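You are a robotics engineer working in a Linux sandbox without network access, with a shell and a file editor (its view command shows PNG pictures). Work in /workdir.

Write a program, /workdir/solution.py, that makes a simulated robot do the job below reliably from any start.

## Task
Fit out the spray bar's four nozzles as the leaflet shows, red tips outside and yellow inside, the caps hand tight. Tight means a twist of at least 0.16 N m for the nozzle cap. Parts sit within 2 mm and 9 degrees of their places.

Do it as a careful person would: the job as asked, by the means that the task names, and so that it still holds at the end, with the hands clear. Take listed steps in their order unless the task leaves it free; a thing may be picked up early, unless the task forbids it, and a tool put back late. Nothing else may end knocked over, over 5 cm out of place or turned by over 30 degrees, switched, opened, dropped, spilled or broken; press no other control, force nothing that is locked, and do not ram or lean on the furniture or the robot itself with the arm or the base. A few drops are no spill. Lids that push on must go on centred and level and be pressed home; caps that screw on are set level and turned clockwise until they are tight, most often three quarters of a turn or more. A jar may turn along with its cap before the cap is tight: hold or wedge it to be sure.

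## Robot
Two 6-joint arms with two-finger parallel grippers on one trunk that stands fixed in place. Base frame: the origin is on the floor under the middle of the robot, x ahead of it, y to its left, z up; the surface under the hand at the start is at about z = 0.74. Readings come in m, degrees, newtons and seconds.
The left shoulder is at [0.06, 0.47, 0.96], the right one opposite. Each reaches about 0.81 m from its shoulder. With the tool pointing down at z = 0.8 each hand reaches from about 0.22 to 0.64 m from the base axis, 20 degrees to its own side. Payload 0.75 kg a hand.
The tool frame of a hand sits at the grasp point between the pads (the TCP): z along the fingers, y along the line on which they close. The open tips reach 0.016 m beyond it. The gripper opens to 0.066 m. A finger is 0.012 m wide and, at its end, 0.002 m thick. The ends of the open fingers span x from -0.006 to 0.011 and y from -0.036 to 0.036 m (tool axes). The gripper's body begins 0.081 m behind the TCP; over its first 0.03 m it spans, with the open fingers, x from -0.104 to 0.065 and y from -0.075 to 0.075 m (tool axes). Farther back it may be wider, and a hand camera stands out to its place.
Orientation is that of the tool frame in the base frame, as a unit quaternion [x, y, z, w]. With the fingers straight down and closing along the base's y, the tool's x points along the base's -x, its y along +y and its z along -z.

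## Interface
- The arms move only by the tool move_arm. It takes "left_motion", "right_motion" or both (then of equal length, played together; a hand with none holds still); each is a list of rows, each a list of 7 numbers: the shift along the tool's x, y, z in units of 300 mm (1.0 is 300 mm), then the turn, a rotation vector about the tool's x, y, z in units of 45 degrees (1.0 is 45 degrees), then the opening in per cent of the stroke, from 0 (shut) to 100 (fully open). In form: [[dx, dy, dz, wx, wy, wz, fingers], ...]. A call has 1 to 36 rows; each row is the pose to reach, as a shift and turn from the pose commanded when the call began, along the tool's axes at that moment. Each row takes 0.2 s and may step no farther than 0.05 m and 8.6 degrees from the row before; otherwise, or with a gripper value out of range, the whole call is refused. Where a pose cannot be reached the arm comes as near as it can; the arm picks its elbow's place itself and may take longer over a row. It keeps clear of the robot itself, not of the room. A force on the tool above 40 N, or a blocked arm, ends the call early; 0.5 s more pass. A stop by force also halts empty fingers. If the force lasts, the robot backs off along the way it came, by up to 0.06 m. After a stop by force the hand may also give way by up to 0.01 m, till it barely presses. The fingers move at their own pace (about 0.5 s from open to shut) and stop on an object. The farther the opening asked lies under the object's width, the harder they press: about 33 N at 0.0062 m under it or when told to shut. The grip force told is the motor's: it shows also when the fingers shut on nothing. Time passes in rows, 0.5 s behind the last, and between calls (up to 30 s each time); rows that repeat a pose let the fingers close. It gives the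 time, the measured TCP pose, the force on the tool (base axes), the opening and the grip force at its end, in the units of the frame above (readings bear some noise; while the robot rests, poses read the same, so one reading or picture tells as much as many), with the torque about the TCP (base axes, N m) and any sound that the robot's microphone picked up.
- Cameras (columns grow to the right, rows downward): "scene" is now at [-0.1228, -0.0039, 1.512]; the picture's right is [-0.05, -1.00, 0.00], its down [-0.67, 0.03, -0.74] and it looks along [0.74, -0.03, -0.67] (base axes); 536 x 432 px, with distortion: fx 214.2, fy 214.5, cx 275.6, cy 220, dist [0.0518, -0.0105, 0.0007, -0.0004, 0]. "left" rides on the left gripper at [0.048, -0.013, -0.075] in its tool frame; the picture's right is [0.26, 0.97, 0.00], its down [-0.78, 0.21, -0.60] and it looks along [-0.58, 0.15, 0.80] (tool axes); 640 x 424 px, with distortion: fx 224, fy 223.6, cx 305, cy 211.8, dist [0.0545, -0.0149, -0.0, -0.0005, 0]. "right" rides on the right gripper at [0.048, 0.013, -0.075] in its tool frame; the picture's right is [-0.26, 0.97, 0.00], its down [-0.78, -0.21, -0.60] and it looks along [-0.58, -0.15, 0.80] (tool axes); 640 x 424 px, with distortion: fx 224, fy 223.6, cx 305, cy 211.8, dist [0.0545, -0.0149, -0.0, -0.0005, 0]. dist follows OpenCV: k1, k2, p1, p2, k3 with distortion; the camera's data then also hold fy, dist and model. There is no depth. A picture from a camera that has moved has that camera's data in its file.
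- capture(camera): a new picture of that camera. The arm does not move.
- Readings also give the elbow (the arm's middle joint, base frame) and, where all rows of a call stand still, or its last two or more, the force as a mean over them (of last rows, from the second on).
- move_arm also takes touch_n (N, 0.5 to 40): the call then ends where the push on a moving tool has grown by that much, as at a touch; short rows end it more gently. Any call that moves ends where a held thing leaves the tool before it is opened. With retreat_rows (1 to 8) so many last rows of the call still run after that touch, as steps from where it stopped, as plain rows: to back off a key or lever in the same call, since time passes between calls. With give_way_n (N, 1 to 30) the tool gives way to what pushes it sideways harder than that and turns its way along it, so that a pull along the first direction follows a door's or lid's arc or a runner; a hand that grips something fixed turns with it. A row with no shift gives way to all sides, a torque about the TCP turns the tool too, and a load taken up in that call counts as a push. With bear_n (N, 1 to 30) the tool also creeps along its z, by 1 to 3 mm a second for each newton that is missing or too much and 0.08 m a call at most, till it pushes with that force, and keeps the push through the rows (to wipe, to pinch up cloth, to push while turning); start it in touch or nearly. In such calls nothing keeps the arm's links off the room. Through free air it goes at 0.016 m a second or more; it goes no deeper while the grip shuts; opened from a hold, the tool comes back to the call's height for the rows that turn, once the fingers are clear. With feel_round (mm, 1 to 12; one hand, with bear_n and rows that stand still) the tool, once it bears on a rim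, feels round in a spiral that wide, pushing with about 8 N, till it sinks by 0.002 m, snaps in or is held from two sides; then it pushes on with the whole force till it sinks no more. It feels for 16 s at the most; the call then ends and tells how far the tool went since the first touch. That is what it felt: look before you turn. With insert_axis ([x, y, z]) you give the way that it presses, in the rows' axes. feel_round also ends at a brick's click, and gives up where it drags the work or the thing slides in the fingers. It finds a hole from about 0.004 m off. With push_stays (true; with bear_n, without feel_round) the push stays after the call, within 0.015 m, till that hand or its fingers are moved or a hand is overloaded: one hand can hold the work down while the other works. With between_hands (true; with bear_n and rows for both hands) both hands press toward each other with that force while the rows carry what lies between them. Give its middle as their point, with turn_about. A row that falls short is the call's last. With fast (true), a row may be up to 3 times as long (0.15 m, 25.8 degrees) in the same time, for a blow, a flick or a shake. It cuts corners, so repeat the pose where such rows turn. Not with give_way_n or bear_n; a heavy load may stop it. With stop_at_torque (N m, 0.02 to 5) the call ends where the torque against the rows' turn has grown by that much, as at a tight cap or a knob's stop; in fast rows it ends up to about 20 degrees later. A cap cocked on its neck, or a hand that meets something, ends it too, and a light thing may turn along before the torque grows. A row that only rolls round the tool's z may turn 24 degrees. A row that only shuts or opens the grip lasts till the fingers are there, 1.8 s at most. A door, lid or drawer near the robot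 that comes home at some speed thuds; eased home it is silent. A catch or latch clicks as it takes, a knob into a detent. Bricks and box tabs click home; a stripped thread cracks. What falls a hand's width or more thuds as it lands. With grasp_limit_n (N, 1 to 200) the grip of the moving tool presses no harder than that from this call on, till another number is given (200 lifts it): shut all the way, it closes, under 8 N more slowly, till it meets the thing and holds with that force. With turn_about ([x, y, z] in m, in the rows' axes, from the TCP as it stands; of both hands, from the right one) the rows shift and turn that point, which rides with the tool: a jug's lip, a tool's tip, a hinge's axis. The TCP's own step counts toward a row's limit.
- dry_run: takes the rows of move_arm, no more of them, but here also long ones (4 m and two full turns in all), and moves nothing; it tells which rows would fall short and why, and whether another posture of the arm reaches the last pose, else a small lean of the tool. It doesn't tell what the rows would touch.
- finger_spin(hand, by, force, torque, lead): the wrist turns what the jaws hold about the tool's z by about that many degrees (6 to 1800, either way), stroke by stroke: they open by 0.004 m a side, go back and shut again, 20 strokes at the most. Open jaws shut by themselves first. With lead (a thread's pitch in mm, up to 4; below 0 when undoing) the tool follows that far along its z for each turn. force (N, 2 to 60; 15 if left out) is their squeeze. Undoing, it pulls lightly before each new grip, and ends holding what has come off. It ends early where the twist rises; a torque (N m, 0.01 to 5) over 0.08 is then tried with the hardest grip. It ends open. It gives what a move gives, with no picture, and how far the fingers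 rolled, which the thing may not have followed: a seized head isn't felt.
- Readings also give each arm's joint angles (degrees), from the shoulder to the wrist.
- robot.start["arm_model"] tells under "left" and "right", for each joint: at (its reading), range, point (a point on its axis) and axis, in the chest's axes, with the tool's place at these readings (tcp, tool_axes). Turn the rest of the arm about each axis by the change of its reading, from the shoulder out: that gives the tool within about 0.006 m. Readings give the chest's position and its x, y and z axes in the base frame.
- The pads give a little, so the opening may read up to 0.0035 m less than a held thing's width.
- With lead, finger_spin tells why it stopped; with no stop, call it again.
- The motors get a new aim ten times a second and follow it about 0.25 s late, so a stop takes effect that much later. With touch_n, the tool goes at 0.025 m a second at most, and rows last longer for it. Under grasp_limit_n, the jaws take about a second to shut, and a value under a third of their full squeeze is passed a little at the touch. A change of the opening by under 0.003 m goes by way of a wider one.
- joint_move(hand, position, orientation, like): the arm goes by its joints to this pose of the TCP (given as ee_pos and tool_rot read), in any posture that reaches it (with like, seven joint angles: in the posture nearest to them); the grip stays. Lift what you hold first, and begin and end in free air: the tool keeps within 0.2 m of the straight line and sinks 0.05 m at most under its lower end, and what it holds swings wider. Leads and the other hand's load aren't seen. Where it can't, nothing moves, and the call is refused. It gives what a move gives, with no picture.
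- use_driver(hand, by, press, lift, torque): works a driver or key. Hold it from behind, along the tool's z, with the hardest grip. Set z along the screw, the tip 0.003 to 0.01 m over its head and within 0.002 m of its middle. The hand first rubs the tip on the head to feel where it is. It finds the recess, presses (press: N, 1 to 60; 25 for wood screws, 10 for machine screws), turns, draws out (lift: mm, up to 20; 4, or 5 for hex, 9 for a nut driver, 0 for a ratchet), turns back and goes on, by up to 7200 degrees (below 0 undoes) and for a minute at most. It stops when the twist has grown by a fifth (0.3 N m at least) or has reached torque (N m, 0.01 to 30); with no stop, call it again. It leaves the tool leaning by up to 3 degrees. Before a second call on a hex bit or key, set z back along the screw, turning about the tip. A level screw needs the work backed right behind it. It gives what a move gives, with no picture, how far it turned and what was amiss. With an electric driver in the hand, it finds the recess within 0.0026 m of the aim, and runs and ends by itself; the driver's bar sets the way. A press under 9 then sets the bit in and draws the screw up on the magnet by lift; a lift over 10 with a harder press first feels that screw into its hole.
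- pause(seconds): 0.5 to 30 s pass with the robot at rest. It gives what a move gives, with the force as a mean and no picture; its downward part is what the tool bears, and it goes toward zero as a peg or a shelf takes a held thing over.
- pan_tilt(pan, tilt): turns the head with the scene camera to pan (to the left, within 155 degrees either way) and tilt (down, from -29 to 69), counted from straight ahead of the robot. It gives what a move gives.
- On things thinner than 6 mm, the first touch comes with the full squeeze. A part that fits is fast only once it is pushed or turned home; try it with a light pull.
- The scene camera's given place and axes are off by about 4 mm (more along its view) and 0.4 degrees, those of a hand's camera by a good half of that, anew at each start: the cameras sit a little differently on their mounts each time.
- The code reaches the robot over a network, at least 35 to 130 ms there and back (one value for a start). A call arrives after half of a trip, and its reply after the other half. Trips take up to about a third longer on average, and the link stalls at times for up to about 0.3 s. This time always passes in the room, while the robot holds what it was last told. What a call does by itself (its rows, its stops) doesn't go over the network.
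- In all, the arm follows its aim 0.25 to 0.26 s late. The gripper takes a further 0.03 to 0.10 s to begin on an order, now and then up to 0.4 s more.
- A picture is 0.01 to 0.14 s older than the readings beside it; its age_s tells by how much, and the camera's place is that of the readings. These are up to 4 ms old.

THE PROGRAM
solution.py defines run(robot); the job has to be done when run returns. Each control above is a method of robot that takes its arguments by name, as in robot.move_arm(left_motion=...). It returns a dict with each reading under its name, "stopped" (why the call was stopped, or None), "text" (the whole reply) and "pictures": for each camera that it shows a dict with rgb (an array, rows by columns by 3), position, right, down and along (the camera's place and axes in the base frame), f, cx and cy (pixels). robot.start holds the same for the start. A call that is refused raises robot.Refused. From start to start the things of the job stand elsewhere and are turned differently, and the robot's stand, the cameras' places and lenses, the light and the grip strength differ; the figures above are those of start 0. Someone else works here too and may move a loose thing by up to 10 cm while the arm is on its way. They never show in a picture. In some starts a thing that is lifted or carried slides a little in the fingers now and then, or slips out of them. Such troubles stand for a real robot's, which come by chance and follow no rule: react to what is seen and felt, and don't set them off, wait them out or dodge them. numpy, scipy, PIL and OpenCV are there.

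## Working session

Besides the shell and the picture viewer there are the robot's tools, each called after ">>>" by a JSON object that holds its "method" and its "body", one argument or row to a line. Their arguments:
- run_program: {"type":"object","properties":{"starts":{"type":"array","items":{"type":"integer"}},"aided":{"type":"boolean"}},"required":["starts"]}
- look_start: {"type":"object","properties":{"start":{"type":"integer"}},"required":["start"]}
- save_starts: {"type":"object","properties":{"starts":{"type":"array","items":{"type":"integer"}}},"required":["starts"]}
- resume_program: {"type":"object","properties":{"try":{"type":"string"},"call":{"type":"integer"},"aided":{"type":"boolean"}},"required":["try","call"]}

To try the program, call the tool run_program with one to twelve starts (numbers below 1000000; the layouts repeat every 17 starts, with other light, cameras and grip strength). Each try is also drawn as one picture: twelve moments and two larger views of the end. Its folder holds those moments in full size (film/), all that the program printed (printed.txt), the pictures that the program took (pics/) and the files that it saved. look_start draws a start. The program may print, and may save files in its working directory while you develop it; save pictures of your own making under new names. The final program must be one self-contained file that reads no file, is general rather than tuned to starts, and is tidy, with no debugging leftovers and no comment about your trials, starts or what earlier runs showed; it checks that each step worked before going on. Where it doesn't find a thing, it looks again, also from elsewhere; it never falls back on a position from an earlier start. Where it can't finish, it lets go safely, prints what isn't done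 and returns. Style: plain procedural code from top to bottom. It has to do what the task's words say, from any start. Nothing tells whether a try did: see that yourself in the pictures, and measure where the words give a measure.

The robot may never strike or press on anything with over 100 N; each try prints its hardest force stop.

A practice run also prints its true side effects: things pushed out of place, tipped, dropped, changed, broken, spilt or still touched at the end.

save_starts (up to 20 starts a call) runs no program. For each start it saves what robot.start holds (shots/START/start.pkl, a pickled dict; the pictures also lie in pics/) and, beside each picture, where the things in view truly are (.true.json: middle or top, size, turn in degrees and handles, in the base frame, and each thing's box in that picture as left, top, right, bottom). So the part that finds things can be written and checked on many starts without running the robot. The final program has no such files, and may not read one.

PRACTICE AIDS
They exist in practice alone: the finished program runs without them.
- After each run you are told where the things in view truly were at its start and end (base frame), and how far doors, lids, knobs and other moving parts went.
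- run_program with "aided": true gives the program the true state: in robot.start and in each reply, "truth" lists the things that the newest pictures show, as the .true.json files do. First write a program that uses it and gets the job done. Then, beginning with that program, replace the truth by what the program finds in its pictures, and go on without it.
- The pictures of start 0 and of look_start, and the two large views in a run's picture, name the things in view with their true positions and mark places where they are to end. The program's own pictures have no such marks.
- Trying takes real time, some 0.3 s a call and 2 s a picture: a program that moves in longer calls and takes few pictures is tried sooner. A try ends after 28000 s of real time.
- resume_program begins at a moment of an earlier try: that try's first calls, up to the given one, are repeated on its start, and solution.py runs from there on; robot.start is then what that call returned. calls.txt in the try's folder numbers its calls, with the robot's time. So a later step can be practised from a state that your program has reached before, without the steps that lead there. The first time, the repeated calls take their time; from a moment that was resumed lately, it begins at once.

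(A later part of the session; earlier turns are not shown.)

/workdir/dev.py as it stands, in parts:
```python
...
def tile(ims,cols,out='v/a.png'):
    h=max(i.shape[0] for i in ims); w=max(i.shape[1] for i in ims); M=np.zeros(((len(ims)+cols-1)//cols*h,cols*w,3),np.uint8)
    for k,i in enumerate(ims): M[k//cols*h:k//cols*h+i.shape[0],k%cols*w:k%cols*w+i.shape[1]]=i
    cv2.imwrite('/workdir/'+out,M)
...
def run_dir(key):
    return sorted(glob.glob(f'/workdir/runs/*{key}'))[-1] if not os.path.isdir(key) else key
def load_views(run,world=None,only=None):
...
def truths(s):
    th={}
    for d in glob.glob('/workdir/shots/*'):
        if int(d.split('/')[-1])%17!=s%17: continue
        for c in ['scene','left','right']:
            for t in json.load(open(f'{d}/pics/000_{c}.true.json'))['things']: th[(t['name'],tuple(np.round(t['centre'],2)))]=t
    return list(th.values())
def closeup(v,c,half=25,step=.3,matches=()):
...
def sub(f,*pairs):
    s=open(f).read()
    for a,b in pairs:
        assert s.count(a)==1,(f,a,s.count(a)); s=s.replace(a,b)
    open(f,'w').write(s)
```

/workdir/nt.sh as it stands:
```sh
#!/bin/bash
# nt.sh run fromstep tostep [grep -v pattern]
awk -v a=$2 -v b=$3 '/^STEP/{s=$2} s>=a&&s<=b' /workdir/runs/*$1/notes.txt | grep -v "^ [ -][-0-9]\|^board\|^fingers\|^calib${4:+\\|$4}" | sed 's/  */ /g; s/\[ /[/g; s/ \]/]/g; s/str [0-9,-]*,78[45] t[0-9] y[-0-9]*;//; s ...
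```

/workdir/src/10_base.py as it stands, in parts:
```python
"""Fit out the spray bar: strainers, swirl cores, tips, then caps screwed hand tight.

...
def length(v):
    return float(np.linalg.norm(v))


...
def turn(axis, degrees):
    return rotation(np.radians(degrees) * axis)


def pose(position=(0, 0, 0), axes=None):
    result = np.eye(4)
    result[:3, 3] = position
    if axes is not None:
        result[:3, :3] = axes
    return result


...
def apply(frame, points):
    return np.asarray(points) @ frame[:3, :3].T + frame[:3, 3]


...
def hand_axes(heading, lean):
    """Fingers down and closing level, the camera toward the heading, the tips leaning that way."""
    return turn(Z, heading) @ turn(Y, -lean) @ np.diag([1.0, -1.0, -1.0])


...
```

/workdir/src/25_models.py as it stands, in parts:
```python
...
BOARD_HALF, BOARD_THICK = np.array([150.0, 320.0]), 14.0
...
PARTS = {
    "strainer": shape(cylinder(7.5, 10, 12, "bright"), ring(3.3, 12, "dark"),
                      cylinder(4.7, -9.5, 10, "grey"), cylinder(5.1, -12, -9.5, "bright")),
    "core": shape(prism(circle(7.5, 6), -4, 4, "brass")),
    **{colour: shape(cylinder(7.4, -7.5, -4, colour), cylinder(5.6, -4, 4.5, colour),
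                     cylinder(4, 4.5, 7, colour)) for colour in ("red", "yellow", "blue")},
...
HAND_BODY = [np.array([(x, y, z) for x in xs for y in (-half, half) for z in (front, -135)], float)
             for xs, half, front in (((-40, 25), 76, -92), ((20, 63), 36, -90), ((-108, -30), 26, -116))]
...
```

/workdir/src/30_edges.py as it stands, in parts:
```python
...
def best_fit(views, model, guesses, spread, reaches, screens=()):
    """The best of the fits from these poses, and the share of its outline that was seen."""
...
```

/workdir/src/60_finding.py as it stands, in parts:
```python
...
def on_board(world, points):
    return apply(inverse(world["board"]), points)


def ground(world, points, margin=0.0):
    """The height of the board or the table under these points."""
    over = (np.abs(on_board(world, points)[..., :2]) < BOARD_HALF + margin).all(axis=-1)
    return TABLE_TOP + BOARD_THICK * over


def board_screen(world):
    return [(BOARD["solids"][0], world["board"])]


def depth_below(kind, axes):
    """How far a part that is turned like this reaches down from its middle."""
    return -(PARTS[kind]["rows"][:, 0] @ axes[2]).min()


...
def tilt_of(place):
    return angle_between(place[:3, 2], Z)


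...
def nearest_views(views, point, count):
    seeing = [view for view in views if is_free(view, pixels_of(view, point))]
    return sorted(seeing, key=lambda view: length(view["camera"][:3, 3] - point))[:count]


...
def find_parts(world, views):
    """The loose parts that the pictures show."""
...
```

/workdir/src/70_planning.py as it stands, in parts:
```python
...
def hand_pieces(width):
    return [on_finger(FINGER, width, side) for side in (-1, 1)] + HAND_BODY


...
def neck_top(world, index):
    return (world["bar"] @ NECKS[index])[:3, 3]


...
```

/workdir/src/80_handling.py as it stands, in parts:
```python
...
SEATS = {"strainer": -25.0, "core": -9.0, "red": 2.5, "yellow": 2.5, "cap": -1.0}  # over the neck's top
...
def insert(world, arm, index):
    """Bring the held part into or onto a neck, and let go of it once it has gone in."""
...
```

>>> {"method": "run_program", "body": {
  "starts": [7,9],
  "aided": true
}}

```text
start 7: the program ran to its end; ended at 48 s after 264 calls; force stops 0; side effects: none; picture: runs/026_start7/film.png
truly, at the start (base frame, m): nozzle strainer middle [0.48, 0.346, 0.752], turned 98.0 degrees; swirl core middle [0.42, 0.011, 0.758], turned 33.0 degrees; red spray tip middle [0.37, -0.09, 0.761], turned 18.0 degrees; nozzle strainer middle [0.371, 0.149, 0.766], turned 126.0 degrees; swirl core middle [0.501, 0.035, 0.758], turned 12.0 degrees; nozzle strainer middle [0.398, 0.309, 0.766], turned 160.0 degrees; swirl core middle [0.544, 0.326, 0.758], turned -88.0 degrees; yellow spray tip middle [0.384, -0.026, 0.761], turned -114.0 degrees; nozzle strainer middle [0.532, 0.193, 0.766], turned 164.0 degrees; swirl core middle [0.338, 0.232, 0.744], turned 26.0 degrees; red spray tip middle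 [0.375, 0.085, 0.761], turned 48.0 degrees; nozzle cap middle [0.515, -0.334, 0.749], turned -174.0 degrees; nozzle cap middle [0.579, -0.209, 0.763], turned -114.0 degrees; nozzle cap middle [0.435, -0.059, 0.763], turned -154.0 degrees; nozzle cap middle [0.418, -0.286, 0.763], turned 91.0 degrees; blue spray tip middle [0.49, -0.05, 0.761], turned -90.0 degrees
truly, at the end (base frame, m): nozzle strainer middle [0.48, 0.346, 0.752], turned 98.0 degrees; swirl core middle [0.42, 0.011, 0.758], turned 33.0 degrees; nozzle strainer middle [0.371, 0.149, 0.766], turned 126.0 degrees; swirl core middle [0.501, 0.035, 0.758], turned 12.0 degrees; nozzle strainer middle [0.398, 0.309, 0.766], turned 160.0 degrees; swirl core middle [0.544, 0.326, 0.758], turned -88.0 degrees; yellow spray tip middle [0.384, -0.026, 0.761], turned -114.0 degrees; nozzle strainer middle [0.532, 0.193, 0.766], turned 164.0 degrees; swirl core middle [0.338, 0.232, 0.744], turned 26.0 degrees; red spray tip middle [0.375, 0.085, 0.761], turned 48.0 degrees; nozzle cap middle [0.515, -0.334, 0.749], turned -174.0 degrees; nozzle cap middle [0.579, -0.209, 0.763], turned -114.0 degrees; nozzle cap middle [0.435, -0.059, 0.763], turned -154.0 degrees; nozzle cap middle [0.418, -0.286, 0.763], turned 91.0 degrees; spark plug packet middle [0.48, -0.475, 0.75], turned -6.0 degrees; service kit box left front ear middle [0.426, -0.58, 0.741], turned to -0.0 degrees (shut 90.0, open 0.0)
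truly, parts that move: service kit box left front ear turns from 90 (shut) to 0 (open) degrees: -0 at the start, -0 to -0 on the way, -0 at the end

start 9: the program ran to its end; ended at 38 s after 264 calls; force stops 0; side effects: none; picture: runs/026_start9/film.png
truly, at the start (base frame, m): nozzle strainer middle [0.56, 0.312, 0.766], turned 176.0 degrees; swirl core middle [0.421, 0.008, 0.758], turned -156.0 degrees; red spray tip middle [0.404, 0.043, 0.761], turned 95.0 degrees; nozzle strainer middle [0.38, 0.09, 0.766], turned 145.0 degrees; swirl core middle [0.532, 0.176, 0.758], turned 107.0 degrees; yellow spray tip middle [0.384, -0.364, 0.748], turned -60.0 degrees; nozzle strainer middle [0.344, 0.111, 0.752], turned -12.0 degrees; swirl core middle [0.414, -0.038, 0.758], turned 107.0 degrees; yellow spray tip middle [0.383, -0.264, 0.761], turned 5.0 degrees; nozzle strainer middle [0.455, 0.312, 0.766], turned 142.0 degrees; swirl core middle [0.367, 0.019, 0.758], turned -96.0 degrees; red spray tip middle [0.404, -0.086, 0.761], turned 50.0 degrees; nozzle cap middle [0.361, -0.061, 0.763], turned 162.0 degrees; nozzle cap middle [0.478, -0.361, 0.749], turned -2.0 degrees; nozzle cap middle [0.531, -0.28, 0.763], turned -160.0 degrees; nozzle cap middle [0.431, -0.281, 0.763], turned 165.0 degrees
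truly, at the end (base frame, m): nozzle strainer middle [0.56, 0.312, 0.766], turned 176.0 degrees; swirl core middle [0.421, 0.008, 0.758], turned -156.0 degrees; red spray tip middle [0.404, 0.043, 0.761], turned 95.0 degrees; nozzle strainer middle [0.38, 0.09, 0.766], turned 145.0 degrees; swirl core middle [0.532, 0.176, 0.758], turned 107.0 degrees; yellow spray tip middle [0.384, -0.364, 0.748], turned -60.0 degrees; nozzle strainer middle [0.344, 0.111, 0.752], turned -12.0 degrees; swirl core middle [0.414, -0.038, 0.758], turned 107.0 degrees; yellow spray tip middle [0.383, -0.264, 0.761], turned 5.0 degrees; nozzle strainer middle [0.455, 0.312, 0.766], turned 142.0 degrees; swirl core middle [0.367, 0.019, 0.758], turned -96.0 degrees; red spray tip middle [0.404, -0.086, 0.761], turned 50.0 degrees; nozzle cap middle [0.361, -0.061, 0.763], turned 162.0 degrees; nozzle cap middle [0.478, -0.361, 0.749], turned -2.0 degrees; nozzle cap middle [0.531, -0.28, 0.763], turned -160.0 degrees; nozzle cap middle [0.431, -0.281, 0.763], turned 165.0 degrees
```

```bash
cd /workdir && python3 - <<'E'
from dev import *
import collections,re
arms,out=pickle.load(open('runs/026_start7/dry.pkl','rb'))
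C=collections.Counter(re.sub(r'[-0-9.]+','N',o[-1]['text'])[:150] for o in out)
for k,v in C.most_common(8): print(v,k)
for o in out:
    if 'body' in o[-1]['text']: print(o[-1]); break
for o in out:
    if 'body' not in o[-1]['text']: print(o[-1]); break
E
```

```text
174 every row is in reach
11 left hand would fall short: row N, N, N, N, N, N, N, N, N, N, N, N, N, N, N, N, N, N, N, N, N, N, N, N, N, N, N (row N: joint N at its end (N is at th
10 left hand would fall short: row N, N, N, N, N, N, N, N, N, N, N, N, N, N, N, N, N, N, N, N, N, N, N, N, N, N, N, N (row N: joint N at its end (N is at
8 left hand would fall short: row N, N, N, N, N, N, N (row N: the arm would meet the robot's body; short by N m and N degrees; no clear posture reaches 
7 right hand would fall short: row N, N, N, N, N, N, N, N, N, N, N, N, N, N, N, N, N, N, N, N, N, N, N, N, N, N, N (row N: joint N at its end (N is at t
5 left hand would fall short: row N, N, N, N, N, N (row N: the arm would meet the robot's body; short by N m and N degrees; no clear posture reaches the
4 right hand would fall short: row N, N, N, N, N, N, N, N, N, N, N, N (row N: the arm would meet the robot's body; short by N m and N degrees; no clear 
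4 right hand would fall short: row N, N (row N: the arm would meet the robot's body; short by N m and N degrees; no clear posture reaches the last pose 
{'stopped': None, 'text': "right hand would fall short: row 24, 25, 26, 27, 28, 29, 30, 31, 32, 33, 34, 35 (row 24: the arm would meet the robot's body; short by 0.007 m and 0.0 degrees; no clear posture reaches the last pose from here; it does with the tool turned by [15.0, 23.0, -12.0] degrees about the base axes)", 'right hand would fall short': "row 24, 25, 26, 27, 28, 29, 30, 31, 32, 33, 34, 35 (row 24: the arm would meet the robot's body; short by 0.007 m and 0.0 degrees; no clear posture reaches the last pose from here; it does with the tool turned by [15.0, 23.0, -12.0] degrees about the base axes)"}
{'stopped': None, 'text': 'every row is in reach', 'every row is in reach': ''}
```

```bash
cd /workdir && cat > t12.py <<'E'
from dev import *
import collections,re
D=[]
for s in (7,9):
    arms,out=pickle.load(open(f'runs/026_start{s}/dry.pkl','rb'))
    for hand,p,h,lean,path,r in out:
        t=r['text']; m=re.search(r'\(row (\d+): ([^;]*); short by ([0-9.]+)',t)
        if m is None: D.append((hand,p,h,lean,None,'ok',arms[hand],path)); continue
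        row=int(m[1]); z=156-6*(row-9)+1000*float(m[3])
        D.append((hand,p,h,lean,z,m[2] if row>9 else 'early '+m[2],arms[hand],path))
if __name__=='__main__':
  print(collections.Counter(d[5] for d in D))
  for hand,p,h,lean,z,why,arm,path in D:
    if why.startswith('the arm would'):
        g=pose(p+z*Z,hand_axes(h,lean))
        s=''
        for k,pc in enumerate(HAND_BODY):
            c=apply(g,pc); i=c[:,0].argmin(); s+=' %s'%c[i].round(0).astype(int).tolist()
        print(hand[0],p[:2].round(0),round(h),round(lean),round(z),s,'W',apply(g,(0,0,-216)).round(0))
E
python3 t12.py | head -70
```

```text
Counter({'ok': 347, "the arm would meet the robot's body": 110, 'early joint 6 at its end (1 is at the shoulder)': 63})
r [234. -50.] 108 -35 73  [131, 19, 909] [160, 61, 888] [193, -8, 941] W [195.  67. 990.]
l [223. -14.] 143 0 44  [158, -60, 876] [152, -5, 875] [232, -54, 900] W [ 225.  -15. 1000.]
l [237.  49.] 115 -1 42  [157, 42, 917] [177, 93, 916] [225, 13, 917] W [236.  52. 998.]
r [ 219. -102.] 223 -21 78  [114, -95, 935] [115, -148, 921] [186, -97, 955] W [ 162. -155. 1020.]
r [244. -91.] 240 -4 9  [161, -83, 882] [178, -136, 879] [232, -60, 886] W [ 237. -104.  964.]
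l [238.  77.] 216 -10 40  [154, 110, 909] [148, 55, 902] [227, 102, 918] W [208.  55. 993.]
l [223. 246.] 240 6 61  [150, 272, 895] [166, 219, 898] [222, 297, 913] W [ 236.  268. 1016.]
l [238. -47.] 69 -15 7  [161, -34, 846] [219, 6, 829] [187, -107, 887] W [258.   5. 956.]
r [ 218. -174.] 189 -2 12  [176, -103, 886] [145, -148, 885] [238, -144, 888] W [ 210. -175.  968.]
l [224. -38.] 164 -9 40  [159, -98, 909] [134, -49, 903] [225, -65, 918] W [191. -28. 993.]
l [257. 475.] 277 40 42  [167, 584, 859] [213, 543, 898] [211, 641, 815] W [240. 615. 946.]
r [ 216. -204.] 300 20 90  [108, -169, 943] [171, -198, 964] [120, -89, 920] W [ 179. -140. 1033.]
l [247.  55.] 139 -16 29  [152, 37, 892] [151, 91, 882] [225, 40, 907] W [204.  93. 977.]
l [241.  21.] 118 -4 37  [158, 14, 910] [175, 67, 908] [228, -10, 914] W [234.  33. 993.]
l [217. 242.] 244 16 74  [150, 278, 909] [169, 227, 918] [221, 309, 917] W [ 244.  297. 1021.]
r [238. -47.] 261 -19 52  [153, -102, 912] [187, -143, 899] [210, -58, 929] W [ 228. -116.  996.]
l [226. 131.] 106 -14 73  [137, 165, 938] [165, 211, 928] [200, 128, 951] W [ 211.  182. 1022.]
l [223. 174.] 39 -4 54  [149, 213, 888] [221, 219, 882] [129, 132, 917] W [ 234.  183. 1010.]
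r [ 234. -236.] 327 25 69  [115, -250, 915] [182, -246, 940] [90, -174, 887] W [ 158. -188. 1006.]
l [244. -77.] 159 -20 33  [152, -124, 891] [133, -74, 878] [218, -95, 910] W [175. -51. 976.]
r [ 237. -117.] 190 -41 68  [117, -61, 893] [96, -106, 868] [167, -103, 929] W [  96. -142.  970.]
r [ 249. -307.] 296 6 11  [157, -293, 881] [219, -329, 887] [172, -211, 875] W [ 240. -289.  966.]
r [ 269. -166.] 332 31 57  [141, -185, 892] [206, -173, 923] [113, -113, 857] W [ 170. -114.  982.]
l [221. -52.] 166 -29 67  [118, -105, 913] [95, -58, 895] [177, -68, 940] W [119. -27. 996.]
r [ 217. -199.] 265 8 84  [140, -205, 919] [177, -246, 922] [195, -152, 935] W [ 219. -170. 1038.]
l [265. 118.] 16 23 37  [158, 166, 886] [222, 143, 909] [111, 101, 859] W [184.  95. 976.]
r [ 219. -253.] 219 -1 59  [150, -211, 934] [146, -266, 933] [224, -214, 934] W [ 217. -254. 1015.]
r [257. -68.] 349 11 10  [178, -131, 875] [243, -102, 886] [122, -69, 861] W [215. -60. 962.]
r [ 257. -128.] 342 41 84  [120, -163, 899] [175, -139, 938] [87, -100, 854] W [121. -84. 986.]
l [245. 262.] 295 -6 7  [163, 258, 842] [225, 221, 835] [181, 339, 873] W [254. 244. 962.]
l [253. 230.] 284 6 11  [166, 264, 881] [219, 216, 887] [198, 342, 873] W [247. 253. 966.]
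l [264. 107.] 48 31 58  [138, 79, 892] [202, 91, 924] [137, 2, 857] W [189.  22. 982.]
l [244.  49.] 230 -15 44  [148, 53, 908] [155, 0, 898] [220, 62, 922] W [208.   7. 993.]
r [ 310. -186.] 350 12 6  [230, -249, 870] [295, -220, 882] [173, -189, 855] W [ 265. -178.  957.]
r [ 218. -119.] 296 30 90  [105, -60, 927] [164, -89, 957] [124, 14, 892] W [ 171.  -22. 1017.]
l [256. 208.] 200 -25 38  [155, 253, 890] [136, 204, 874] [219, 223, 913] W [169. 177. 974.]
r [ 225. -252.] 115 38 18  [172, -317, 846] [195, -272, 868] [241, -349, 831] W [ 281. -373.  928.]
r [225.  16.] 284 -33 55  [155, -18, 894] [206, -56, 859] [193, 36, 951] W [253. -98. 976.]
r [ 237. -110.] 100 -43 74  [143, -14, 895] [177, 20, 869] [199, -44, 933] W [211.  36. 971.]
r [ 282. -283.] 312 38 74  [149, -249, 896] [210, -258, 933] [151, -175, 855] W [ 194. -185.  985.]
l [271. -82.] 176 -28 42  [179, -152, 889] [149, -109, 871] [231, -105, 915] W [169. -75. 972.]
l [224.  74.] 263 -22 79  [139, 10, 934] [174, -30, 920] [195, 54, 955] W [ 213.   -7. 1019.]
r [ 313. -105.] 335 35 67  [181, -128, 895] [243, -113, 929] [151, -59, 856] W [201. -54. 984.]
l [249. 273.] 58 15 44  [146, 252, 905] [211, 280, 920] [153, 170, 888] W [220. 227. 993.]
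l [248. 223.] 169 -21 35  [163, 162, 892] [136, 209, 878] [223, 201, 912] W [172. 238. 977.]
r [ 257. -189.] 124 -33 54  [141, -152, 894] [157, -104, 873] [209, -163, 924] W [192. -91. 976.]
r [221. -76.] 236 -16 80  [124, -83, 943] [136, -136, 933] [195, -68, 958] W [ 188. -124. 1028.]
r [ 276. -146.] 338 19 28  [172, -186, 883] [239, -170, 902] [131, -116, 861] W [ 211. -120.  972.]
r [220. -27.] 352 18 58  [131, -91, 915] [194, -59, 933] [74, -32, 894] W [ 156.  -17. 1004.]
r [ 227. -105.] 350 20 55  [132, -166, 909] [195, -136, 929] [78, -107, 886] W [155. -93. 998.]
l [243. 122.] 54 30 70  [121, 85, 908] [184, 104, 937] [126, 8, 874] W [179.  36. 998.]
l [225. -56.] 225 -12 65  [134, -39, 932] [136, -93, 924] [207, -37, 943] W [ 193.  -88. 1016.]
r [290. -51.] 340 35 68  [160, -85, 895] [220, -64, 930] [125, -19, 856] W [173.  -8. 985.]
r [224.  30.] 274 11 75  [144, 89, 940] [187, 33, 951] [189, 159, 928] W [ 221.   70. 1027.]
r [ 254. -148.] 297 38 75  [134, -81, 897] [191, -105, 934] [154, -10, 855] W [193. -30. 985.]
r [264.  84.] 224 -26 21  [152, 82, 871] [155, 30, 854] [222, 80, 895] W [195.  18. 955.]
r [ 254. -106.] 199 -12 15  [179, -51, 882] [157, -101, 874] [246, -81, 893] W [ 211. -121.  966.]
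l [268. 251.] 50 10 7  [169, 252, 873] [237, 271, 883] [164, 169, 860] W [243. 222. 959.]
r [233.  56.] 220 -11 48  [145, 81, 915] [143, 27, 908] [219, 78, 926] W [ 201.   29. 1000.]
r [ 281. -310.] 313 12 5  [179, -313, 868] [248, -328, 881] [169, -230, 853] W [ 249. -276.  956.]
l [225.  96.] 99 4 68  [147, 103, 902] [181, 146, 902] [205, 54, 921] W [ 227.   81. 1023.]
l [221. -17.] 112 -25 84  [121, 29, 935] [145, 76, 919] [186, 1, 959] W [ 187.   68. 1019.]
l [285. 146.] 10 18 25  [193, 208, 881] [256, 178, 899] [138, 148, 859] W [219. 135. 970.]
r [228. -14.] 231 -39 82  [104, -49, 911] [117, -97, 888] [170, -46, 946] W [ 144. -120.  990.]
r [ 223. -217.] 263 24 72  [150, -193, 906] [185, -233, 920] [206, -139, 905] W [ 234. -129. 1009.]
l [224.  58.] 226 -34 81  [103, 42, 920] [110, -8, 899] [171, 40, 950] W [ 141.  -28. 1001.]
r [ 221. -240.] 111 -21 82  [124, -202, 940] [149, -154, 926] [190, -232, 959] W [ 193. -170. 1024.]
l [231. 320.] 79 35 79  [136, 225, 906] [184, 265, 941] [175, 161, 867] W [208. 197. 995.]
r [ 242. -359.] 105 -14 44  [154, -324, 909] [183, -278, 900] [216, -363, 922] W [ 229. -309.  994.]Exception ignored on flushing sys.stdout:
BrokenPipeError: [Errno 32] Broken pipe
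```

```bash
cd /workdir && cat > /tmp/f.py <<'E'
import sys; sys.path.insert(0,'/workdir')
from t12 import *
pts=np.vstack(hand_pieces(30))
res=[]
for X0 in (170,175,180,185,190,195,200,210):
    B=[];O=[]
    for hand,p,h,lean,z,why,arm,path in D:
        if why=='ok': c=apply(pose(p,hand_axes(h,lean)),pts); O.append(np.r_[c[c[:,0]<X0,2],2000].min())
        elif why.startswith('the arm'):
            g=pose(p,hand_axes(h,lean)); c=apply(g,pts); B.append(np.r_[c[c[:,0]<X0,2],2000].min())
    B=np.array(B);O=np.array(O)
    print(X0,[(Z0,int((B>Z0).sum()),int((O<Z0).sum())) for Z0 in (860,880,900,920,1000)])
for hand,p,h,lean,z,why,arm,path in D:
    c=apply(pose(p,hand_axes(h,lean)),pts); i=c[:,0].argmin()
    if why.startswith('the arm') and c[i,0]>165 : print('B',i,c[i].round(),round(z),round(h),round(lean))
    if why=='ok' and c[i,0]<168 : print('O',i,c[i].round(),round(h),round(lean))
E
python3 /tmp/f.py; python3 - <<'E'
import sys; sys.path.insert(0,'/workdir')
from dev import *
xs=[]
for s in range(17):
    T=[t for t in truths(s) if any(k in t['name'] for k in('strainer','core','tip','cap'))]
    xs.append((s,round(min(t['centre'][0] for t in T),3),round(max(t['centre'][0] for t in T),3),round(min(t['centre'][1] for t in T),3),round(max(t['centre'][1] for t in T),3)))
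print(xs)
E
```

```text
170 [(860, 2, 21), (880, 2, 28), (900, 2, 33), (920, 2, 33), (1000, 2, 33)]
175 [(860, 0, 34), (880, 0, 40), (900, 0, 46), (920, 0, 46), (1000, 0, 46)]
180 [(860, 0, 48), (880, 0, 55), (900, 0, 61), (920, 0, 61), (1000, 0, 61)]
185 [(860, 0, 70), (880, 0, 77), (900, 0, 83), (920, 0, 83), (1000, 0, 83)]
190 [(860, 0, 89), (880, 0, 95), (900, 0, 101), (920, 0, 101), (1000, 0, 101)]
195 [(860, 0, 112), (880, 0, 119), (900, 0, 123), (920, 0, 123), (1000, 0, 123)]
200 [(860, 0, 132), (880, 0, 140), (900, 0, 143), (920, 0, 143), (1000, 0, 143)]
210 [(860, 0, 183), (880, 0, 189), (900, 0, 191), (920, 0, 191), (1000, 0, 191)]
O 33 [161. -10. 818.] 204 -33
O 36 [ 153. -340.  873.] 338 -10
O 34 [166. 323. 885.] 32 -19
B 21 [167. 584. 817.] 42 277 40
O 34 [165.  67. 892.] 24 -26
O 36 [ 161. -146.  890.] 320 -24
O 20 [ 168. -129.  835.] 301 -4
B 21 [166. 264. 870.] 11 284 6
B 37 [ 173. -189.  849.] 6 350 12
B 22 [ 172. -317.  828.] 18 115 38
O 34 [163. 337. 882.] 22 -16
O 33 [156. -49. 850.] 196 -18
O 23 [161. -49. 821.] 142 -43
O 34 [167. 171. 865.] 52 -5
O 37 [ 120. -304.  864.] 357 6
O 34 [166. 156. 881.] 22 -16
B 37 [ 169. -230.  848.] 5 313 12
O 33 [ 167. -222.  859.] 200 -12
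O 34 [156. 223. 888.] 10 -22
B 18 [166. -96. 839.] 15 87 -16
B 20 [170. 230. 838.] 30 278 -37
O 31 [166.  95. 866.] 146 -8
O 36 [ 129. -252.  870.] 359 -8
O 25 [167. -85. 824.] 224 -42
O 31 [161.  73. 855.] 164 -15
O 34 [158. 318. 877.] 21 -13
O 33 [167.  -2. 848.] 187 -18
O 25 [166.  91. 828.] 237 -39
O 37 [132.  -2. 863.] 357 6
O 34 [137. 206. 878.] 25 -14
O 32 [ 163. -301.  839.] 213 10
O 31 [161. -17. 839.] 148 -23
O 36 [149.  58. 877.] 339 -13
[(0, 0.285, 0.494, -0.239, 0.444), (1, 0.294, 0.507, -0.382, 0.238), (2, 0.333, 0.546, -0.358, 0.338), (3, 0.346, 0.549, -0.36, 0.298), (4, 0.272, 0.483, -0.291, 0.406), (5, 0.332, 0.579, -0.344, 0.318), (6, 0.288, 0.487, -0.428, 0.259), (7, 0.338, 0.579, -0.334, 0.346), (8, 0.281, 0.531, -0.398, 0.285), (9, 0.344, 0.56, -0.364, 0.312), (10, 0.277, 0.507, -0.287, 0.399), (11, 0.347, 0.534, -0.251, 0.345), (12, 0.261, 0.48, -0.364, 0.35), (13, 0.363, 0.562, -0.344, 0.353), (14, 0.283, 0.531, -0.335, 0.256), (15, 0.286, 0.483, -0.409, 0.298), (16, 0.337, 0.588, -0.416, 0.263)]
```

```bash
cd /workdir && cat t2.py t3.py; ls /tmp/*.pkl; head -c 600 t4.py; nproc; free -m
```

```text
from dev import *
for s in sys.argv[1:]:
    run=f'runs/021_start{s}'; w=pickle.load(open(run+'/w0.pkl','rb')); V=load_views(run)
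    for v in V: v.pop('rgb')
    for h,a in w['arms'].items(): a['camera']=pose(-FINGERTIP)@a['camera']; calibrate_fingers(a,[v for v in V if v['hand']==h])
    calibrate_arms(w,V)
    for v in V: place_camera(w,v)
    print(s,w['board'][:3,3],np.std([v['fit'][0] for v in V],axis=0))
    pickle.dump((w,V),open(f'/tmp/sv{s}.pkl','wb'))
from dev import *
CUES=[("red",6,(1,-1.3,0.3),2.5,13),("yellow",5,(0.3,0.7,-1),2.5,13),("blue",6,(-.5,-.5,1),2.5,13),("cap",10,(0.3,-1.3,1),6,23),("strainer",24,(-.33,-.33,-.33),1,5.5),("strainer",7,(.53,-.53,1),2.5,16)]
step=1.5
for s in (18,19,20,21,22,23,27,32):
    w,V=pickle.load(open(f'/tmp/sv{s}.pkl','rb')); T=truths(s)
    g=np.stack(np.mgrid[170:-200:-step,480:-560:-step],-1); on=(np.abs(g)<BOARD_HALF).all(-1); M={}
    t=time.time()
    for h in (6,24):
        G=apply(w['board'],np.dstack([g,np.where(on,h,h-14)])).astype(np.float32)
        S=0;W=0
        for v in V:
            px=pixels_of(v,G); d=G-v['camera'][:3,3]; r=np.linalg.norm(d,axis=-1); ok=is_free(v,px)&(-d[...,2]/r>0.6)
            wt=ok*(200/r)**3; S=S+wt[...,None]*np.log(15.+sample(v['smooth'],px)); W=W+wt
        M[h]=(S/np.maximum(W,1e-6)[...,None]).astype(np.float32),W
    print(s,time.time()-t)
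    for kind,h,wts,blur,rad in CUES:
        m,W=M[24 if h>20 else 6]; f=m@np.float32(wts); cells=np.stack(np.indices(f.shape)[::-1],-1)
        fs=cv2.GaussianBlur(f,(0,0),min(blur,2)/step)
        ring_=np.sort([sample(fs,cells+o/step) for o in circle(rad,12)],axis=0)[-3]
        R=(cv2.GaussianBlur(f,(0,0),blur/step)-ring_)*(cv2.erode(np.uint8(W>0.2),np.ones((15,15)))>0)
        R=cv2.GaussianBlur(R,(0,0),blur/step/2)
        pk=np.argwhere((R==cv2.dilate(R,np.ones((15,15))))&(R>0.01)); pk=sorted(pk,key=lambda p:-R[tuple(p)])[:{'yellow':10,'red':4,'blue':3}.get(kind,8)]
        def tag(p):
            d=[(length(np.array(t['centre'][:2])*1000-G[tuple(p)][:2]),t['name']) for t in T]; d,n=min(d)
            return n.replace('nozzle ','').replace('swirl ','')[:2] if d<11 else '%d,%d'%tuple(g[tuple(p)])
        print('  ',kind,h,*['%.2f:%s'%(R[tuple(p)],tag(p)) for p in pk])
/tmp/parts18.pkl
/tmp/parts19.pkl
/tmp/parts20.pkl
/tmp/parts21.pkl
/tmp/parts22.pkl
/tmp/parts23.pkl
/tmp/parts27.pkl
/tmp/parts32.pkl
/tmp/sv18.pkl
/tmp/sv19.pkl
/tmp/sv20.pkl
/tmp/sv21.pkl
/tmp/sv22.pkl
/tmp/sv23.pkl
/tmp/sv27.pkl
/tmp/sv32.pkl
from dev import *
from collections import Counter
for s in map(int,sys.argv[1:]):
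    w,V=pickle.load(open(f'/tmp/sv{s}.pkl','rb')); T=truths(s); w['parts']=[]; t=time.time()
    find_parts(w,V,w['board'][:3,3],1000)
    print(s,'%.1fs'%(time.time()-t),len(w['tried']),dict(Counter(p['kind'] for p in w['parts'])))
    out=[]
    for txt,sc,c in w['tried']:
        d,k=min((length(np.array(t['centre'][:2])*1000-c[:2]),k) for k,t in enumerate(T))
        if sc>0.42: out.append(txt+(' T%d'%T[k]['tilt'] if d<12 else ' @%d,%d'%tuple(on_board(w,c)[:2])))
    print('   ',' | '.join(out))
    pickle.du2
               total        used        free      shared  buff/cache   available
Mem:            3984         353        3435          13         425        3630
Swap:              0           0           0
```

```bash
cd /workdir && python3 - <<'E'
from dev import *
for s in range(17):
    T=truths(s); bar=[t for t in T if 'spray bar' in t['name'] and 'board' not in t['name']]
    out=[]
    for t in T:
        if any(k in t['name'] for k in('strainer','core','tip','cap')) and t.get('tilt',0)>8: out.append('%s %s t%d y%d'%(t['name'].replace('nozzle ','').replace('swirl ',''),np.rint(np.array(t['centre'])*1000).astype(int).tolist(),t['tilt'],t['yaw']))
    print(s,len(T),out)
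print(T[0])
E
```

```text
0 18 ['core [490, 435, 747] t90 y-2', 'core [289, 234, 744] t180 y106']
1 17 ['cap [294, -140, 757] t37 y40']
2 18 ['red spray tip [333, -308, 747] t180 y45']
3 17 ['cap [405, -360, 749] t180 y-107']
4 17 ['strainer [272, 227, 746] t83 y84', 'cap [350, -279, 756] t90 y157']
5 16 ['core [347, 90, 747] t40 y30', 'cap [332, -253, 755] t90 y-83']
6 16 ['core [297, -244, 747] t37 y167', 'cap [288, -12, 755] t90 y-86']
7 16 []
8 16 ['cap [281, -93, 755] t90 y87']
9 16 []
10 17 ['strainer [466, 399, 746] t83 y130', 'strainer [277, 156, 746] t83 y-49', 'cap [294, 95, 757] t41 y-25']
11 16 []
12 16 []
13 16 []
14 16 []
15 16 ['core [300, 34, 747] t90 y-87', 'cap [293, -240, 756] t36 y-110', 'cap [483, -409, 749] t180 y89']
16 16 ['core [347, 79, 747] t37 y-29']
{'name': 'nozzle strainer', 'centre': [0.403, -0.222, 0.766], 'size': [0.015, 0.015, 0.024], 'yaw': -172.0, 'tilt': 0, 'foot_top_z': [0.754, 0.778], 'box': [381, 23, 399, 42]}
```

```bash
cd /workdir && cat > t13.py <<'E'
from dev import *
for s in map(int,sys.argv[1:]):
    w,V=pickle.load(open(f'/tmp/sv{s}.pkl','rb')); T=truths(s)
    parts=find_parts(w,V)
    out=[]
    for p in parts:
        c=p['place'][:3,3]; kind=p['kind']
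        d,k=min((length(np.array(t['centre'][:2])*1000-c[:2]),k) for k,t in enumerate(T))
        pt=np.r_[c[:2],ground(w,c)]; vs=nearest_views(V,pt+6*Z,6)
        lv=[]
        for flip in (0,180):
            ax=turn(X,flip); g=[pose(pt+depth_below(kind,ax)*Z,turn(Z,y)@ax) for y in ((0,20,40) if kind=='core' else (0,))]
            lv.append(best_fit(vs,PARTS[kind],g,[3,3,1,0,0,.2],(6,4,3,2),board_screen(w))[1])
        edge=(np.abs(on_board(w,c)[:2])-BOARD_HALF).max()
        if tilt_of(p['place'])>6 or d>14 or T[k]['tilt']>5 or abs(lv[0]-lv[1])<.06 and kind!='core':
            print(s,kind,'free %.2f t%d z%.1f'%(p['score'],tilt_of(p['place']),c[2]),'level %.2f %.2f'%tuple(lv),'edge %.0f'%edge,'T',(T[k]['name'][-5:],T[k]['tilt']) if d<14 else None)
    print(s,{k:sorted([round(p['score'],2) for p in parts if p['kind']==k]) for k in PARTS})
E
(python3 t13.py 18 19 20 21 > /tmp/a.txt &  python3 t13.py 22 23 27 32 > /tmp/b.txt; wait); cat /tmp/a.txt /tmp/b.txt | sed 's/np.float64//g'
```

```text
18 blue free 0.92 t1 z762.5 level 0.92 0.67 edge -75 T None
18 core free 0.80 t6 z757.6 level 0.78 0.78 edge -139 T (' core', 0)
18 core free 0.80 t7 z756.8 level 0.79 0.79 edge -60 T (' core', 0)
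18 cap free 0.70 t38 z755.4 level 0.23 0.26 edge 13 T ('e cap', 37)
18 {'strainer': [(0.71), (0.72), (0.78), (0.78)], 'core': [(0.77), (0.8), (0.8), (0.83)], 'red': [(0.93), (0.93)], 'yellow': [(0.82), (0.93)], 'blue': [(0.92), (0.92)], 'cap': [(0.67), (0.68), (0.7), (0.77)]}
19 red free 0.79 t177 z746.2 level 0.51 0.80 edge 23 T ('y tip', 180)
19 blue free 0.91 t1 z762.8 level 0.91 0.63 edge -76 T None
19 core free 0.80 t8 z756.3 level 0.80 0.80 edge -89 T (' core', 0)
19 core free 0.61 t11 z757.0 level 0.62 0.62 edge -14 T (' core', 0)
19 {'strainer': [(0.7), (0.72), (0.74), (0.76)], 'core': [(0.61), (0.77), (0.8), (0.86)], 'red': [(0.79), (0.88)], 'yellow': [(0.9), (0.93)], 'blue': [(0.91), (0.91)], 'cap': [(0.67), (0.67), (0.73), (0.79)]}
20 red free 0.90 t0 z762.9 level 0.89 0.65 edge -131 T None
20 blue free 0.87 t0 z763.0 level 0.87 0.66 edge -134 T None
20 core free 0.83 t10 z757.9 level 0.75 0.75 edge -114 T (' core', 0)
20 core free 0.80 t7 z757.7 level 0.79 0.79 edge -49 T (' core', 0)
20 core free 0.74 t24 z756.3 level 0.74 0.74 edge -67 T (' core', 0)
20 cap free 0.72 t179 z746.5 level 0.49 0.72 edge 51 T ('e cap', 180)
20 {'strainer': [(0.71), (0.74), (0.75), (0.75)], 'core': [(0.74), (0.77), (0.8), (0.83)], 'red': [(0.67), (0.9)], 'yellow': [(0.89), (0.93)], 'blue': [(0.87), (0.88)], 'cap': [(0.69), (0.72), (0.76), (0.82)]}
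21 red free 0.87 t3 z748.6 level 0.86 0.67 edge 61 T None
21 blue free 0.89 t2 z762.6 level 0.88 0.65 edge -76 T None
21 core free 0.81 t6 z756.7 level 0.79 0.79 edge -39 T (' core', 0)
21 core free 0.84 t29 z744.0 level 0.85 0.85 edge 27 T (' core', 0)
21 cap free 0.52 t89 z754.9 level 0.25 0.24 edge 20 T ('e cap', 90)
21 strainer free 0.70 t1 z765.2 level 0.29 0.28 edge 1 T ('ainer', 0)
21 strainer free 0.54 t85 z745.0 level 0.20 0.24 edge 35 T ('ainer', 83)
21 {'strainer': [(0.54), (0.7), (0.72), (0.74)], 'core': [(0.81), (0.83), (0.84), (0.84)], 'red': [(0.87), (0.91)], 'yellow': [(0.9), (0.92)], 'blue': [(0.89), (0.9)], 'cap': [(0.52), (0.68), (0.7), (0.71)]}
22 blue free 0.90 t0 z762.6 level 0.89 0.67 edge -76 T None
22 core free 0.81 t10 z758.1 level 0.79 0.79 edge -111 T (' core', 0)
22 yellow free 0.89 t1 z763.3 level 0.88 0.65 edge -8 T None
22 core free 0.69 t43 z745.5 level 0.49 0.49 edge 9 T (' core', 40)
22 core free 0.68 t7 z756.5 level 0.67 0.67 edge -14 T (' core', 0)
22 cap free 0.57 t89 z752.9 level 0.28 0.29 edge 25 T ('e cap', 90)
22 strainer free 0.49 t96 z757.3 level 0.35 0.36 edge 160 T None
22 {'strainer': [(0.49), (0.65), (0.67), (0.73), (0.75)], 'core': [(0.68), (0.69), (0.77), (0.81)], 'red': [(0.9), (0.91)], 'yellow': [(0.85), (0.89)], 'blue': [(0.9), (0.9)], 'cap': [(0.57), (0.64), (0.65), (0.79)]}
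23 blue free 0.87 t1 z763.3 level 0.87 0.65 edge -135 T None
23 blue free 0.90 t1 z762.8 level 0.89 0.65 edge -76 T None
23 core free 0.75 t8 z756.4 level 0.74 0.74 edge -39 T (' core', 0)
23 core free 0.80 t37 z746.3 level 0.73 0.73 edge 8 T (' core', 37)
23 core free 0.70 t10 z757.9 level 0.67 0.67 edge -103 T (' core', 0)
23 cap free 0.64 t90 z754.6 level 0.25 0.26 edge 19 T ('e cap', 90)
23 {'strainer': [(0.59), (0.64), (0.66), (0.67)], 'core': [(0.59), (0.7), (0.75), (0.8)], 'red': [(0.81), (0.82)], 'yellow': [(0.92), (0.93)], 'blue': [(0.87), (0.9)], 'cap': [(0.61), (0.64), (0.68), (0.71)]}
27 blue free 0.88 t1 z763.0 level 0.87 0.66 edge -134 T None
27 blue free 0.87 t1 z761.8 level 0.87 0.57 edge -75 T None
27 blue free 0.48 t28 z755.8 level 0.43 0.30 edge 184 T None
27 core free 0.81 t6 z757.9 level 0.80 0.80 edge -116 T (' core', 0)
27 cap free 0.69 t41 z755.5 level 0.28 0.24 edge 12 T ('e cap', 41)
27 strainer free 0.64 t86 z746.7 level 0.23 0.24 edge 19 T ('ainer', 83)
27 strainer free 0.53 t82 z745.0 level 0.19 0.19 edge 30 T ('ainer', 83)
27 {'strainer': [(0.53), (0.64), (0.67), (0.67)], 'core': [(0.7), (0.76), (0.78), (0.81)], 'red': [(0.76), (0.9)], 'yellow': [(0.85), (0.88)], 'blue': [(0.48), (0.87), (0.88)], 'cap': [(0.67), (0.69), (0.69), (0.71)]}
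32 blue free 0.93 t1 z762.9 level 0.92 0.70 edge -134 T None
32 blue free 0.93 t1 z762.6 level 0.93 0.66 edge -76 T None
32 core free 0.87 t7 z757.5 level 0.85 0.85 edge -96 T (' core', 0)
32 core free 0.79 t88 z746.3 level 0.51 0.51 edge 6 T (' core', 90)
32 cap free 0.72 t178 z749.0 level 0.57 0.70 edge 51 T ('e cap', 180)
32 cap free 0.76 t36 z755.2 level 0.35 0.32 edge 13 T ('e cap', 36)
32 {'strainer': [(0.59), (0.66), (0.7), (0.7)], 'core': [(0.79), (0.79), (0.82), (0.87)], 'red': [(0.83), (0.89)], 'yellow': [(0.89), (0.9)], 'blue': [(0.93), (0.93)], 'cap': [(0.62), (0.7), (0.72), (0.76)]}
```

```bash
cd /workdir && ./nt.sh 025_start12 5 5 | head -14; grep -h "in hand" runs/025_*/notes.txt | awk '{print}' | sed 's/  */ /g; s/\[ /[/g' | python3 -c "
import sys,re
for l in sys.stdin:
    m=re.match(r' in hand (\d+) ([\d.]+) \[(.*?)\] turn (\S+)',l); v=[float(x) for x in m[3].split()]
    if max(map(abs,v))>1.3 or abs(float(m[4]))>4 or float(m[2])<.55: print(l.strip())
"; ./nt.sh 025_start9 12 12 | cut -c1-200 | head -40
```

```text
STEP 5 core 1 call 257 time 486.7
 direct 11.52
 refit 98 0.8 [0.0 0. 0.8]
 touch 0.96
 refit 99 0.8 [-0.0 -0.0 0.]
 pick left core 168 24 err [-0.8 0.2 0.5] 3 T:cor 369,150,758 t0 y-96
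 closed 13.9 [0.7 -0.7 -0.3]
STOPPED 506.8 stopped in row 9 (left hand): the held thing left the tool; the commanded pose is now the measured one
parts red 0.9 t1 red 0.7 t4 blu 0.8 t3 blu 0.9 t1 yel 0.9 t0 yel 0.9 t0 cor 0.8 t3 cor 0.8 t7 cor 0.7 t10 cap 0.8 t0 cap 0.7 t0 cap 0.7 t0 cap 0.6 t1
call 336
 direct 12.0
 refit 130 0.9 [-0.0 -0.5 1.7]
 touch 1.55
 refit 131 0.9 [0.0 -0.1 -0.]
in hand 38 0.85 [0.63 -0.08 -2.12] turn -3.75 T:str 580,103,843 t0 y166
in hand 39 0.87 [0.6 -0.07 -2.16] turn -3.98 T:str 581,103,830 t0 y165
in hand 46 0.84 [0.42 -0.03 -1.51] turn -0.07 T:str 578,14,834 t0 y-26
in hand 47 0.86 [0.38 -0.01 -1.38] turn -0.0 T:str 580,15,828 t0 y-26
in hand 70 0.81 [1.81 0.02 0.91] turn 2.83 T:cor 579,103,829 t8 y-128;str 580,104,784 t0 y162
in hand 71 0.81 [2.03 0.08 0.56] turn 3.24 T:cor 579,105,819 t9 y-128;str 580,104,784 t0 y162
in hand 86 0.77 [0.14 0.02 0.12] turn 5.66 T:str 580,-75,784 t0 y91;cor 581,-75,826 t9 y-82
in hand 40 0.9 [0.9 -0.01 -1.95] turn 0.0 T:str 481,56,840 t0 y180
in hand 41 0.92 [0.87 -0.01 -2.05] turn -0.36 T:str 479,55,830 t1 y180
in hand 48 0.85 [1.1 0.01 -1.42] turn -1.25 T:str 479,-33,837 t1 y111
in hand 49 0.85 [1.13 0. -1.48] turn -1.35 T:str 480,-35,831 t1 y111
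in hand 55 0.8 [0.91 -0.01 -2.02] turn -3.15 T:str 480,-125,837 t1 y-41
in hand 56 0.8 [0.83 -0.01 -1.95] turn -3.39 T:str 481,-124,830 t1 y-41
in hand 31 0.88 [1.29 -0.03 -2.99] turn -4.34 T:str 579,144,841 t1 y173
in hand 32 0.89 [1.18 -0.02 -2.8 ] turn -4.39 T:str 580,145,830 t2 y173
in hand 38 0.86 [1.6 0. -2.06] turn -0.08 T:str 578,55,836 t1 y-140
in hand 39 0.9 [1.48 0.02 -1.76] turn 0.13 T:str 580,56,828 t2 y-140
in hand 33 0.86 [1.17 0.01 -1.88] turn 1.18 T:str 579,145,842 t1 y-131
in hand 34 0.89 [0.84 0.01 -1.46] turn 0.92 T:str 579,146,829 t0 y-131
in hand 40 0.85 [1.14 0.03 -1.72] turn 0.96 T:str 580,56,840 t0 y179
in hand 41 0.86 [1.28 0.03 -1.95] turn 0.97 T:str 579,55,829 t1 y179
in hand 62 0.79 [-0.01 -0.08 1.43] turn 2.44 T:str 580,145,784 t0 y-131;cor 579,147,830 t8 y60
in hand 77 0.74 [0.85 -0.14 0.44] turn 4.69 T:cor 580,-34,828 t8 y127;str 580,-35,784 t0 y-75
in hand 78 0.77 [1.42 -0.11 -0.59] turn 8.61 T:cor 579,-34,821 t8 y127;str 580,-35,784 t0 y-75
in hand 85 0.77 [2.34 -0.02 0.76] turn 2.63 T:str 581,-125,784 t0 y122;cor 580,-123,831 t8 y152
in hand 86 0.61 [1.58 -0.04 1.56] turn -1.86 T:str 581,-125,784 t0 y122;cor 580,-125,819 t9 y152
in hand 92 0.82 [0.42 0.05 -1.05] turn -4.82 T:red 582,147,833 t9 y90
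in hand 93 0.83 [0.17 0.07 -0.32] turn -4.37 T:red 582,146,825 t9 y90
in hand 99 0.66 [0.96 -0.16 -0.61] turn -5.78 T:yel 411,9,774 t1 y91
in hand 133 0.79 [2.3 0.05 -0.04] turn -2.94 T:yel 579,55,832 t8 y60
in hand 134 0.76 [2.46 -0.03 -0.28] turn -4.39 T:yel 582,54,822 t7 y60
in hand 141 0.73 [0.16 -0.01 -1.59] turn -2.66 T:cor 580,-36,800 t0 y129;yel 582,-35,834 t8 y13
in hand 142 0.7 [0.2 -0.06 -1.62] turn -3.15 T:cor 580,-36,800 t0 y129;yel 581,-36,820 t9 y13
STEP 12 cap 0 call 457 time 859.1
 direct 12.0
 refit 155 0.8 [1.4 0.3 2.7]
 refit 156 0.7 [-0.1 0.5 -0.]
 pick left cap 276 32 err [-0.0 -0.5 -0.6] 3 T:cap 361,-61,763 t0 y162
 closed 30.3 [-1.2 -0.5 0.1]
 in hand 157 0.7 [0.6 0.2 0.7] turn -1.6 T:red 580,145,811 t0 y90;cap 582,147,837 t1 y-170
 neck 157 [0.2 0.0 0.2 0.0 -0.0 0.0] bar [74.9 -0.2] local [0. 0.] 0.0
 top [578.4 143.8 808.7] foot [-8.9 0.3 7.8] err [-0.0 -1.0 1.2] 2
 in hand 158 0.8 [0.6 0.1 0.7] turn -0.4 T:red 580,145,811 t0 y90;cap 580,146,825 t0 y-170
 neck 158 [0.3 -0.4 0.1 -0.0 0.0 0.0] bar [75.1 -0.2] local [0. 0.] 0.0
 top [578.6 144.5 808.8] foot [-8.7 -0.0 8.0] err [-0.1 -0.1 -0.3] 1
 down cap 0 [2.4 0.7 -5.3] left 4.6 159 T:red 580,145,811 t0 y90;cap 582,144,812 t12 y-168
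 down cap 1.0 [2.2 0.7 -7.0] left 2.9 160 T:red 580,145,811 t2 y91;cap 581,144,811 t12 y-168
 down cap 1.8 [2.3 0.1 -7.6] left 2.3 161 T:red 580,145,811 t2 y91;cap 581,144,811 t13 y-166
 open 162 T:red 580,145,811 t0 y92;cap 580,145,808 t0 y-169
 after 163 T:red 580,145,811 t0 y92;cap 580,145,808 t0 y-169
 neck 164 [-0.2 0.4 -0.4 -0.0 -0.1 -0.0] bar [74.9 -0.0] local [-0.5 -0.0] 0.3
 stroke -25 119 119 [-1.3 -1. -0.9] [1.2 1.7 -1.3] 29.4 [-0.15, -0.13, 0.0] [-9.9, 4.8, 1.8] 22.0
 stroke -25 120 239 [0.6 -1.3 -0.6] [0.7 0.3 -1.2] 29.4 [-0.03, -0.11, 0.0] [-6.7, 2.4, 0.7] 23.1
 stroke -25 119 358 [-1.8 -0.9 -2.1] [0.9 1.7 -2.6] 29.1 [0.11, -0.16, 0.0] [-9.2, 3.8, -0.5] 22.6
 stroke -25 119 478 [-0.6 -1.2 -1.1] [1.0 0.9 -1.7] 29.4 [0.2, -0.08, 0.1] [-8.0, 4.2, 0.0] 23.1
 stroke -25 119 597 [-2.5 -1.6 -2.1] [1.0 2.4 -2.9] 29.1 [0.19, -0.06, 0.0] [-6.4, 2.9, 0.9] 22.6
 stroke -25 119 716 [-2.0 -1.3 -0.6] [1. 1.8 -1.6] 29.1 [-0.11, -0.11, 0.1] [-8.3, 5.9, 1.3] 23.0
 stroke -25 120 836 [0.3 -0.3 -0.1] [0.3 0.2 -0.5] 29.4 [0.03, -0.06, 0.0] [-9.0, 4.2, 1.2] 22.8
 stroke -25 119 955 [-1.9 -1.8 -0.7] [1.2 1.9 -1.3] 29.4 [0.11, 0.0, 0.0] [-10.6, 5.2, 3.6] 22.2
 stroke -25 119 1074 [-0.7 -1.4 0.1] [1.0 1.6 -0.4] 29.4 [0.0, -0.1, 0.0] [-9.3, 5.2, 2.2] 22.6
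STOPPED 1043.6 stopped in row 9 (left hand): the torque grew by the amount asked; the commanded pose is now the measured one
 stroke -25 36 1111 [-1.0 -1.0 -2.6] [-2.4 0.2 -2.0] 29.7 [-0.1, -0.12, -0.2] [-5.5, 5.0, 0.3] 23.7
 stroke -25 120 1230 [5.9 -0.2 16.1] [5.5 -4.7 16.4] 9.6 [0.03, 0.03, 0.0] [-11.0, 5.1, 5.7] 22.6
 stroke -25 120 1350 [5.1 -0.3 14.7] [5.0 -3.4 14.6] 9.6 [-0.04, 0.06, 0.0] [-10.4, 5.5, 4.0] 22.1
STOPPED 1086.3 stopped in row 20 (left hand): the held thing left the tool; the commanded pose is now the measured one
 stroke -25 89 1439 [6.2 1.2 16.6] [5.3 -9.6 12.8] 0.0 [0.02, 0.14, 0.0] [5.8, -3.6, 1.7] 26.3
 stroke -25 120 1559 [3.5 0.4 17.9] [2.5 -3.6 17.1] 9.6 [-0.04, 0.03, 0.1] [-10.5, 4.7, 3.3] 21.3
 tight 165 T:red 580,145,811 t0 y44;cap 580,145,803 t0 y-169
```

```bash
cd /workdir && cat > t14.py <<'E'
from dev import *
import re
run=run_dir(sys.argv[1]); txt=open(run+'/notes.txt').read(); ims=[]
step=None
for l in txt.split('\n'):
    m=re.match(r'STEP (\d+) (\w+) (\d)',l)
    if m: step,kind,idx=int(m[1]),m[2],int(m[3])
    m=re.match(r'\s+after (\d+)',l)
    if m and os.path.exists(run+'/s%d.pkl'%(step+1)):
        w=pickle.load(open(run+'/s%d.pkl'%(step+1),'rb')); v=load_views(run,w,only=[int(m[1])])[0]
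        top=neck_top(w,idx); seat=pose(top+SEATS[kind]*Z)
        pl,sc=best_fit([v],PARTS[kind],[seat@pose(axes=turn(Z,y)) for y in (0,20,40)],[.7,.7,0,0,0,.2],(4,3,2,2))
        print(step,kind,round(sc,2),pl[:3,3]-seat[:3,3],v['camera'][:3,3]-top)
        ims.append(closeup(v,top,22,.2))
tile(ims,5)
E
python3 t14.py 025_start9
```

```text
0 strainer 0.64 [ 0.06 -0.13 -0.  ] [ -3.18  10.53 138.17]
1 strainer 0.67 [-0.19  0.26 -0.  ] [ -2.27  11.59 136.7 ]
2 strainer 0.57 [-0.12 -0.11 -0.  ] [ -1.9  -13.02 138.4 ]
3 strainer 0.68 [ 0.12  0.27 -0.  ] [  6.63 -12.15 141.04]
4 core 0.59 [-0.61  0.24  0.  ] [  9.65   7.66 118.59]
5 core 0.65 [ 0.05 -0.21 -0.  ] [ 13.5    6.76 129.52]
6 core 0.61 [-0.03 -0.23  0.  ] [  0.59 -11.04 121.56]
7 core 0.64 [-0.21  0.18  0.  ] [ 11.85  -3.55 121.21]
8 red 0.72 [-1.04 -0.07  0.  ] [ 14.64   7.31 124.29]
9 yellow 0.77 [-0.99 -0.63  0.  ] [ 12.75  -0.18 123.1 ]
10 yellow 0.69 [0.13 0.14 0.  ] [  6.18 -12.58 123.58]
11 red 0.64 [-0.84  0.82  0.  ] [ 14.48  -4.55 124.19]
12 cap 0.77 [ 0.19 -0.09  0.  ] [  7.48  13.77 126.37]
```

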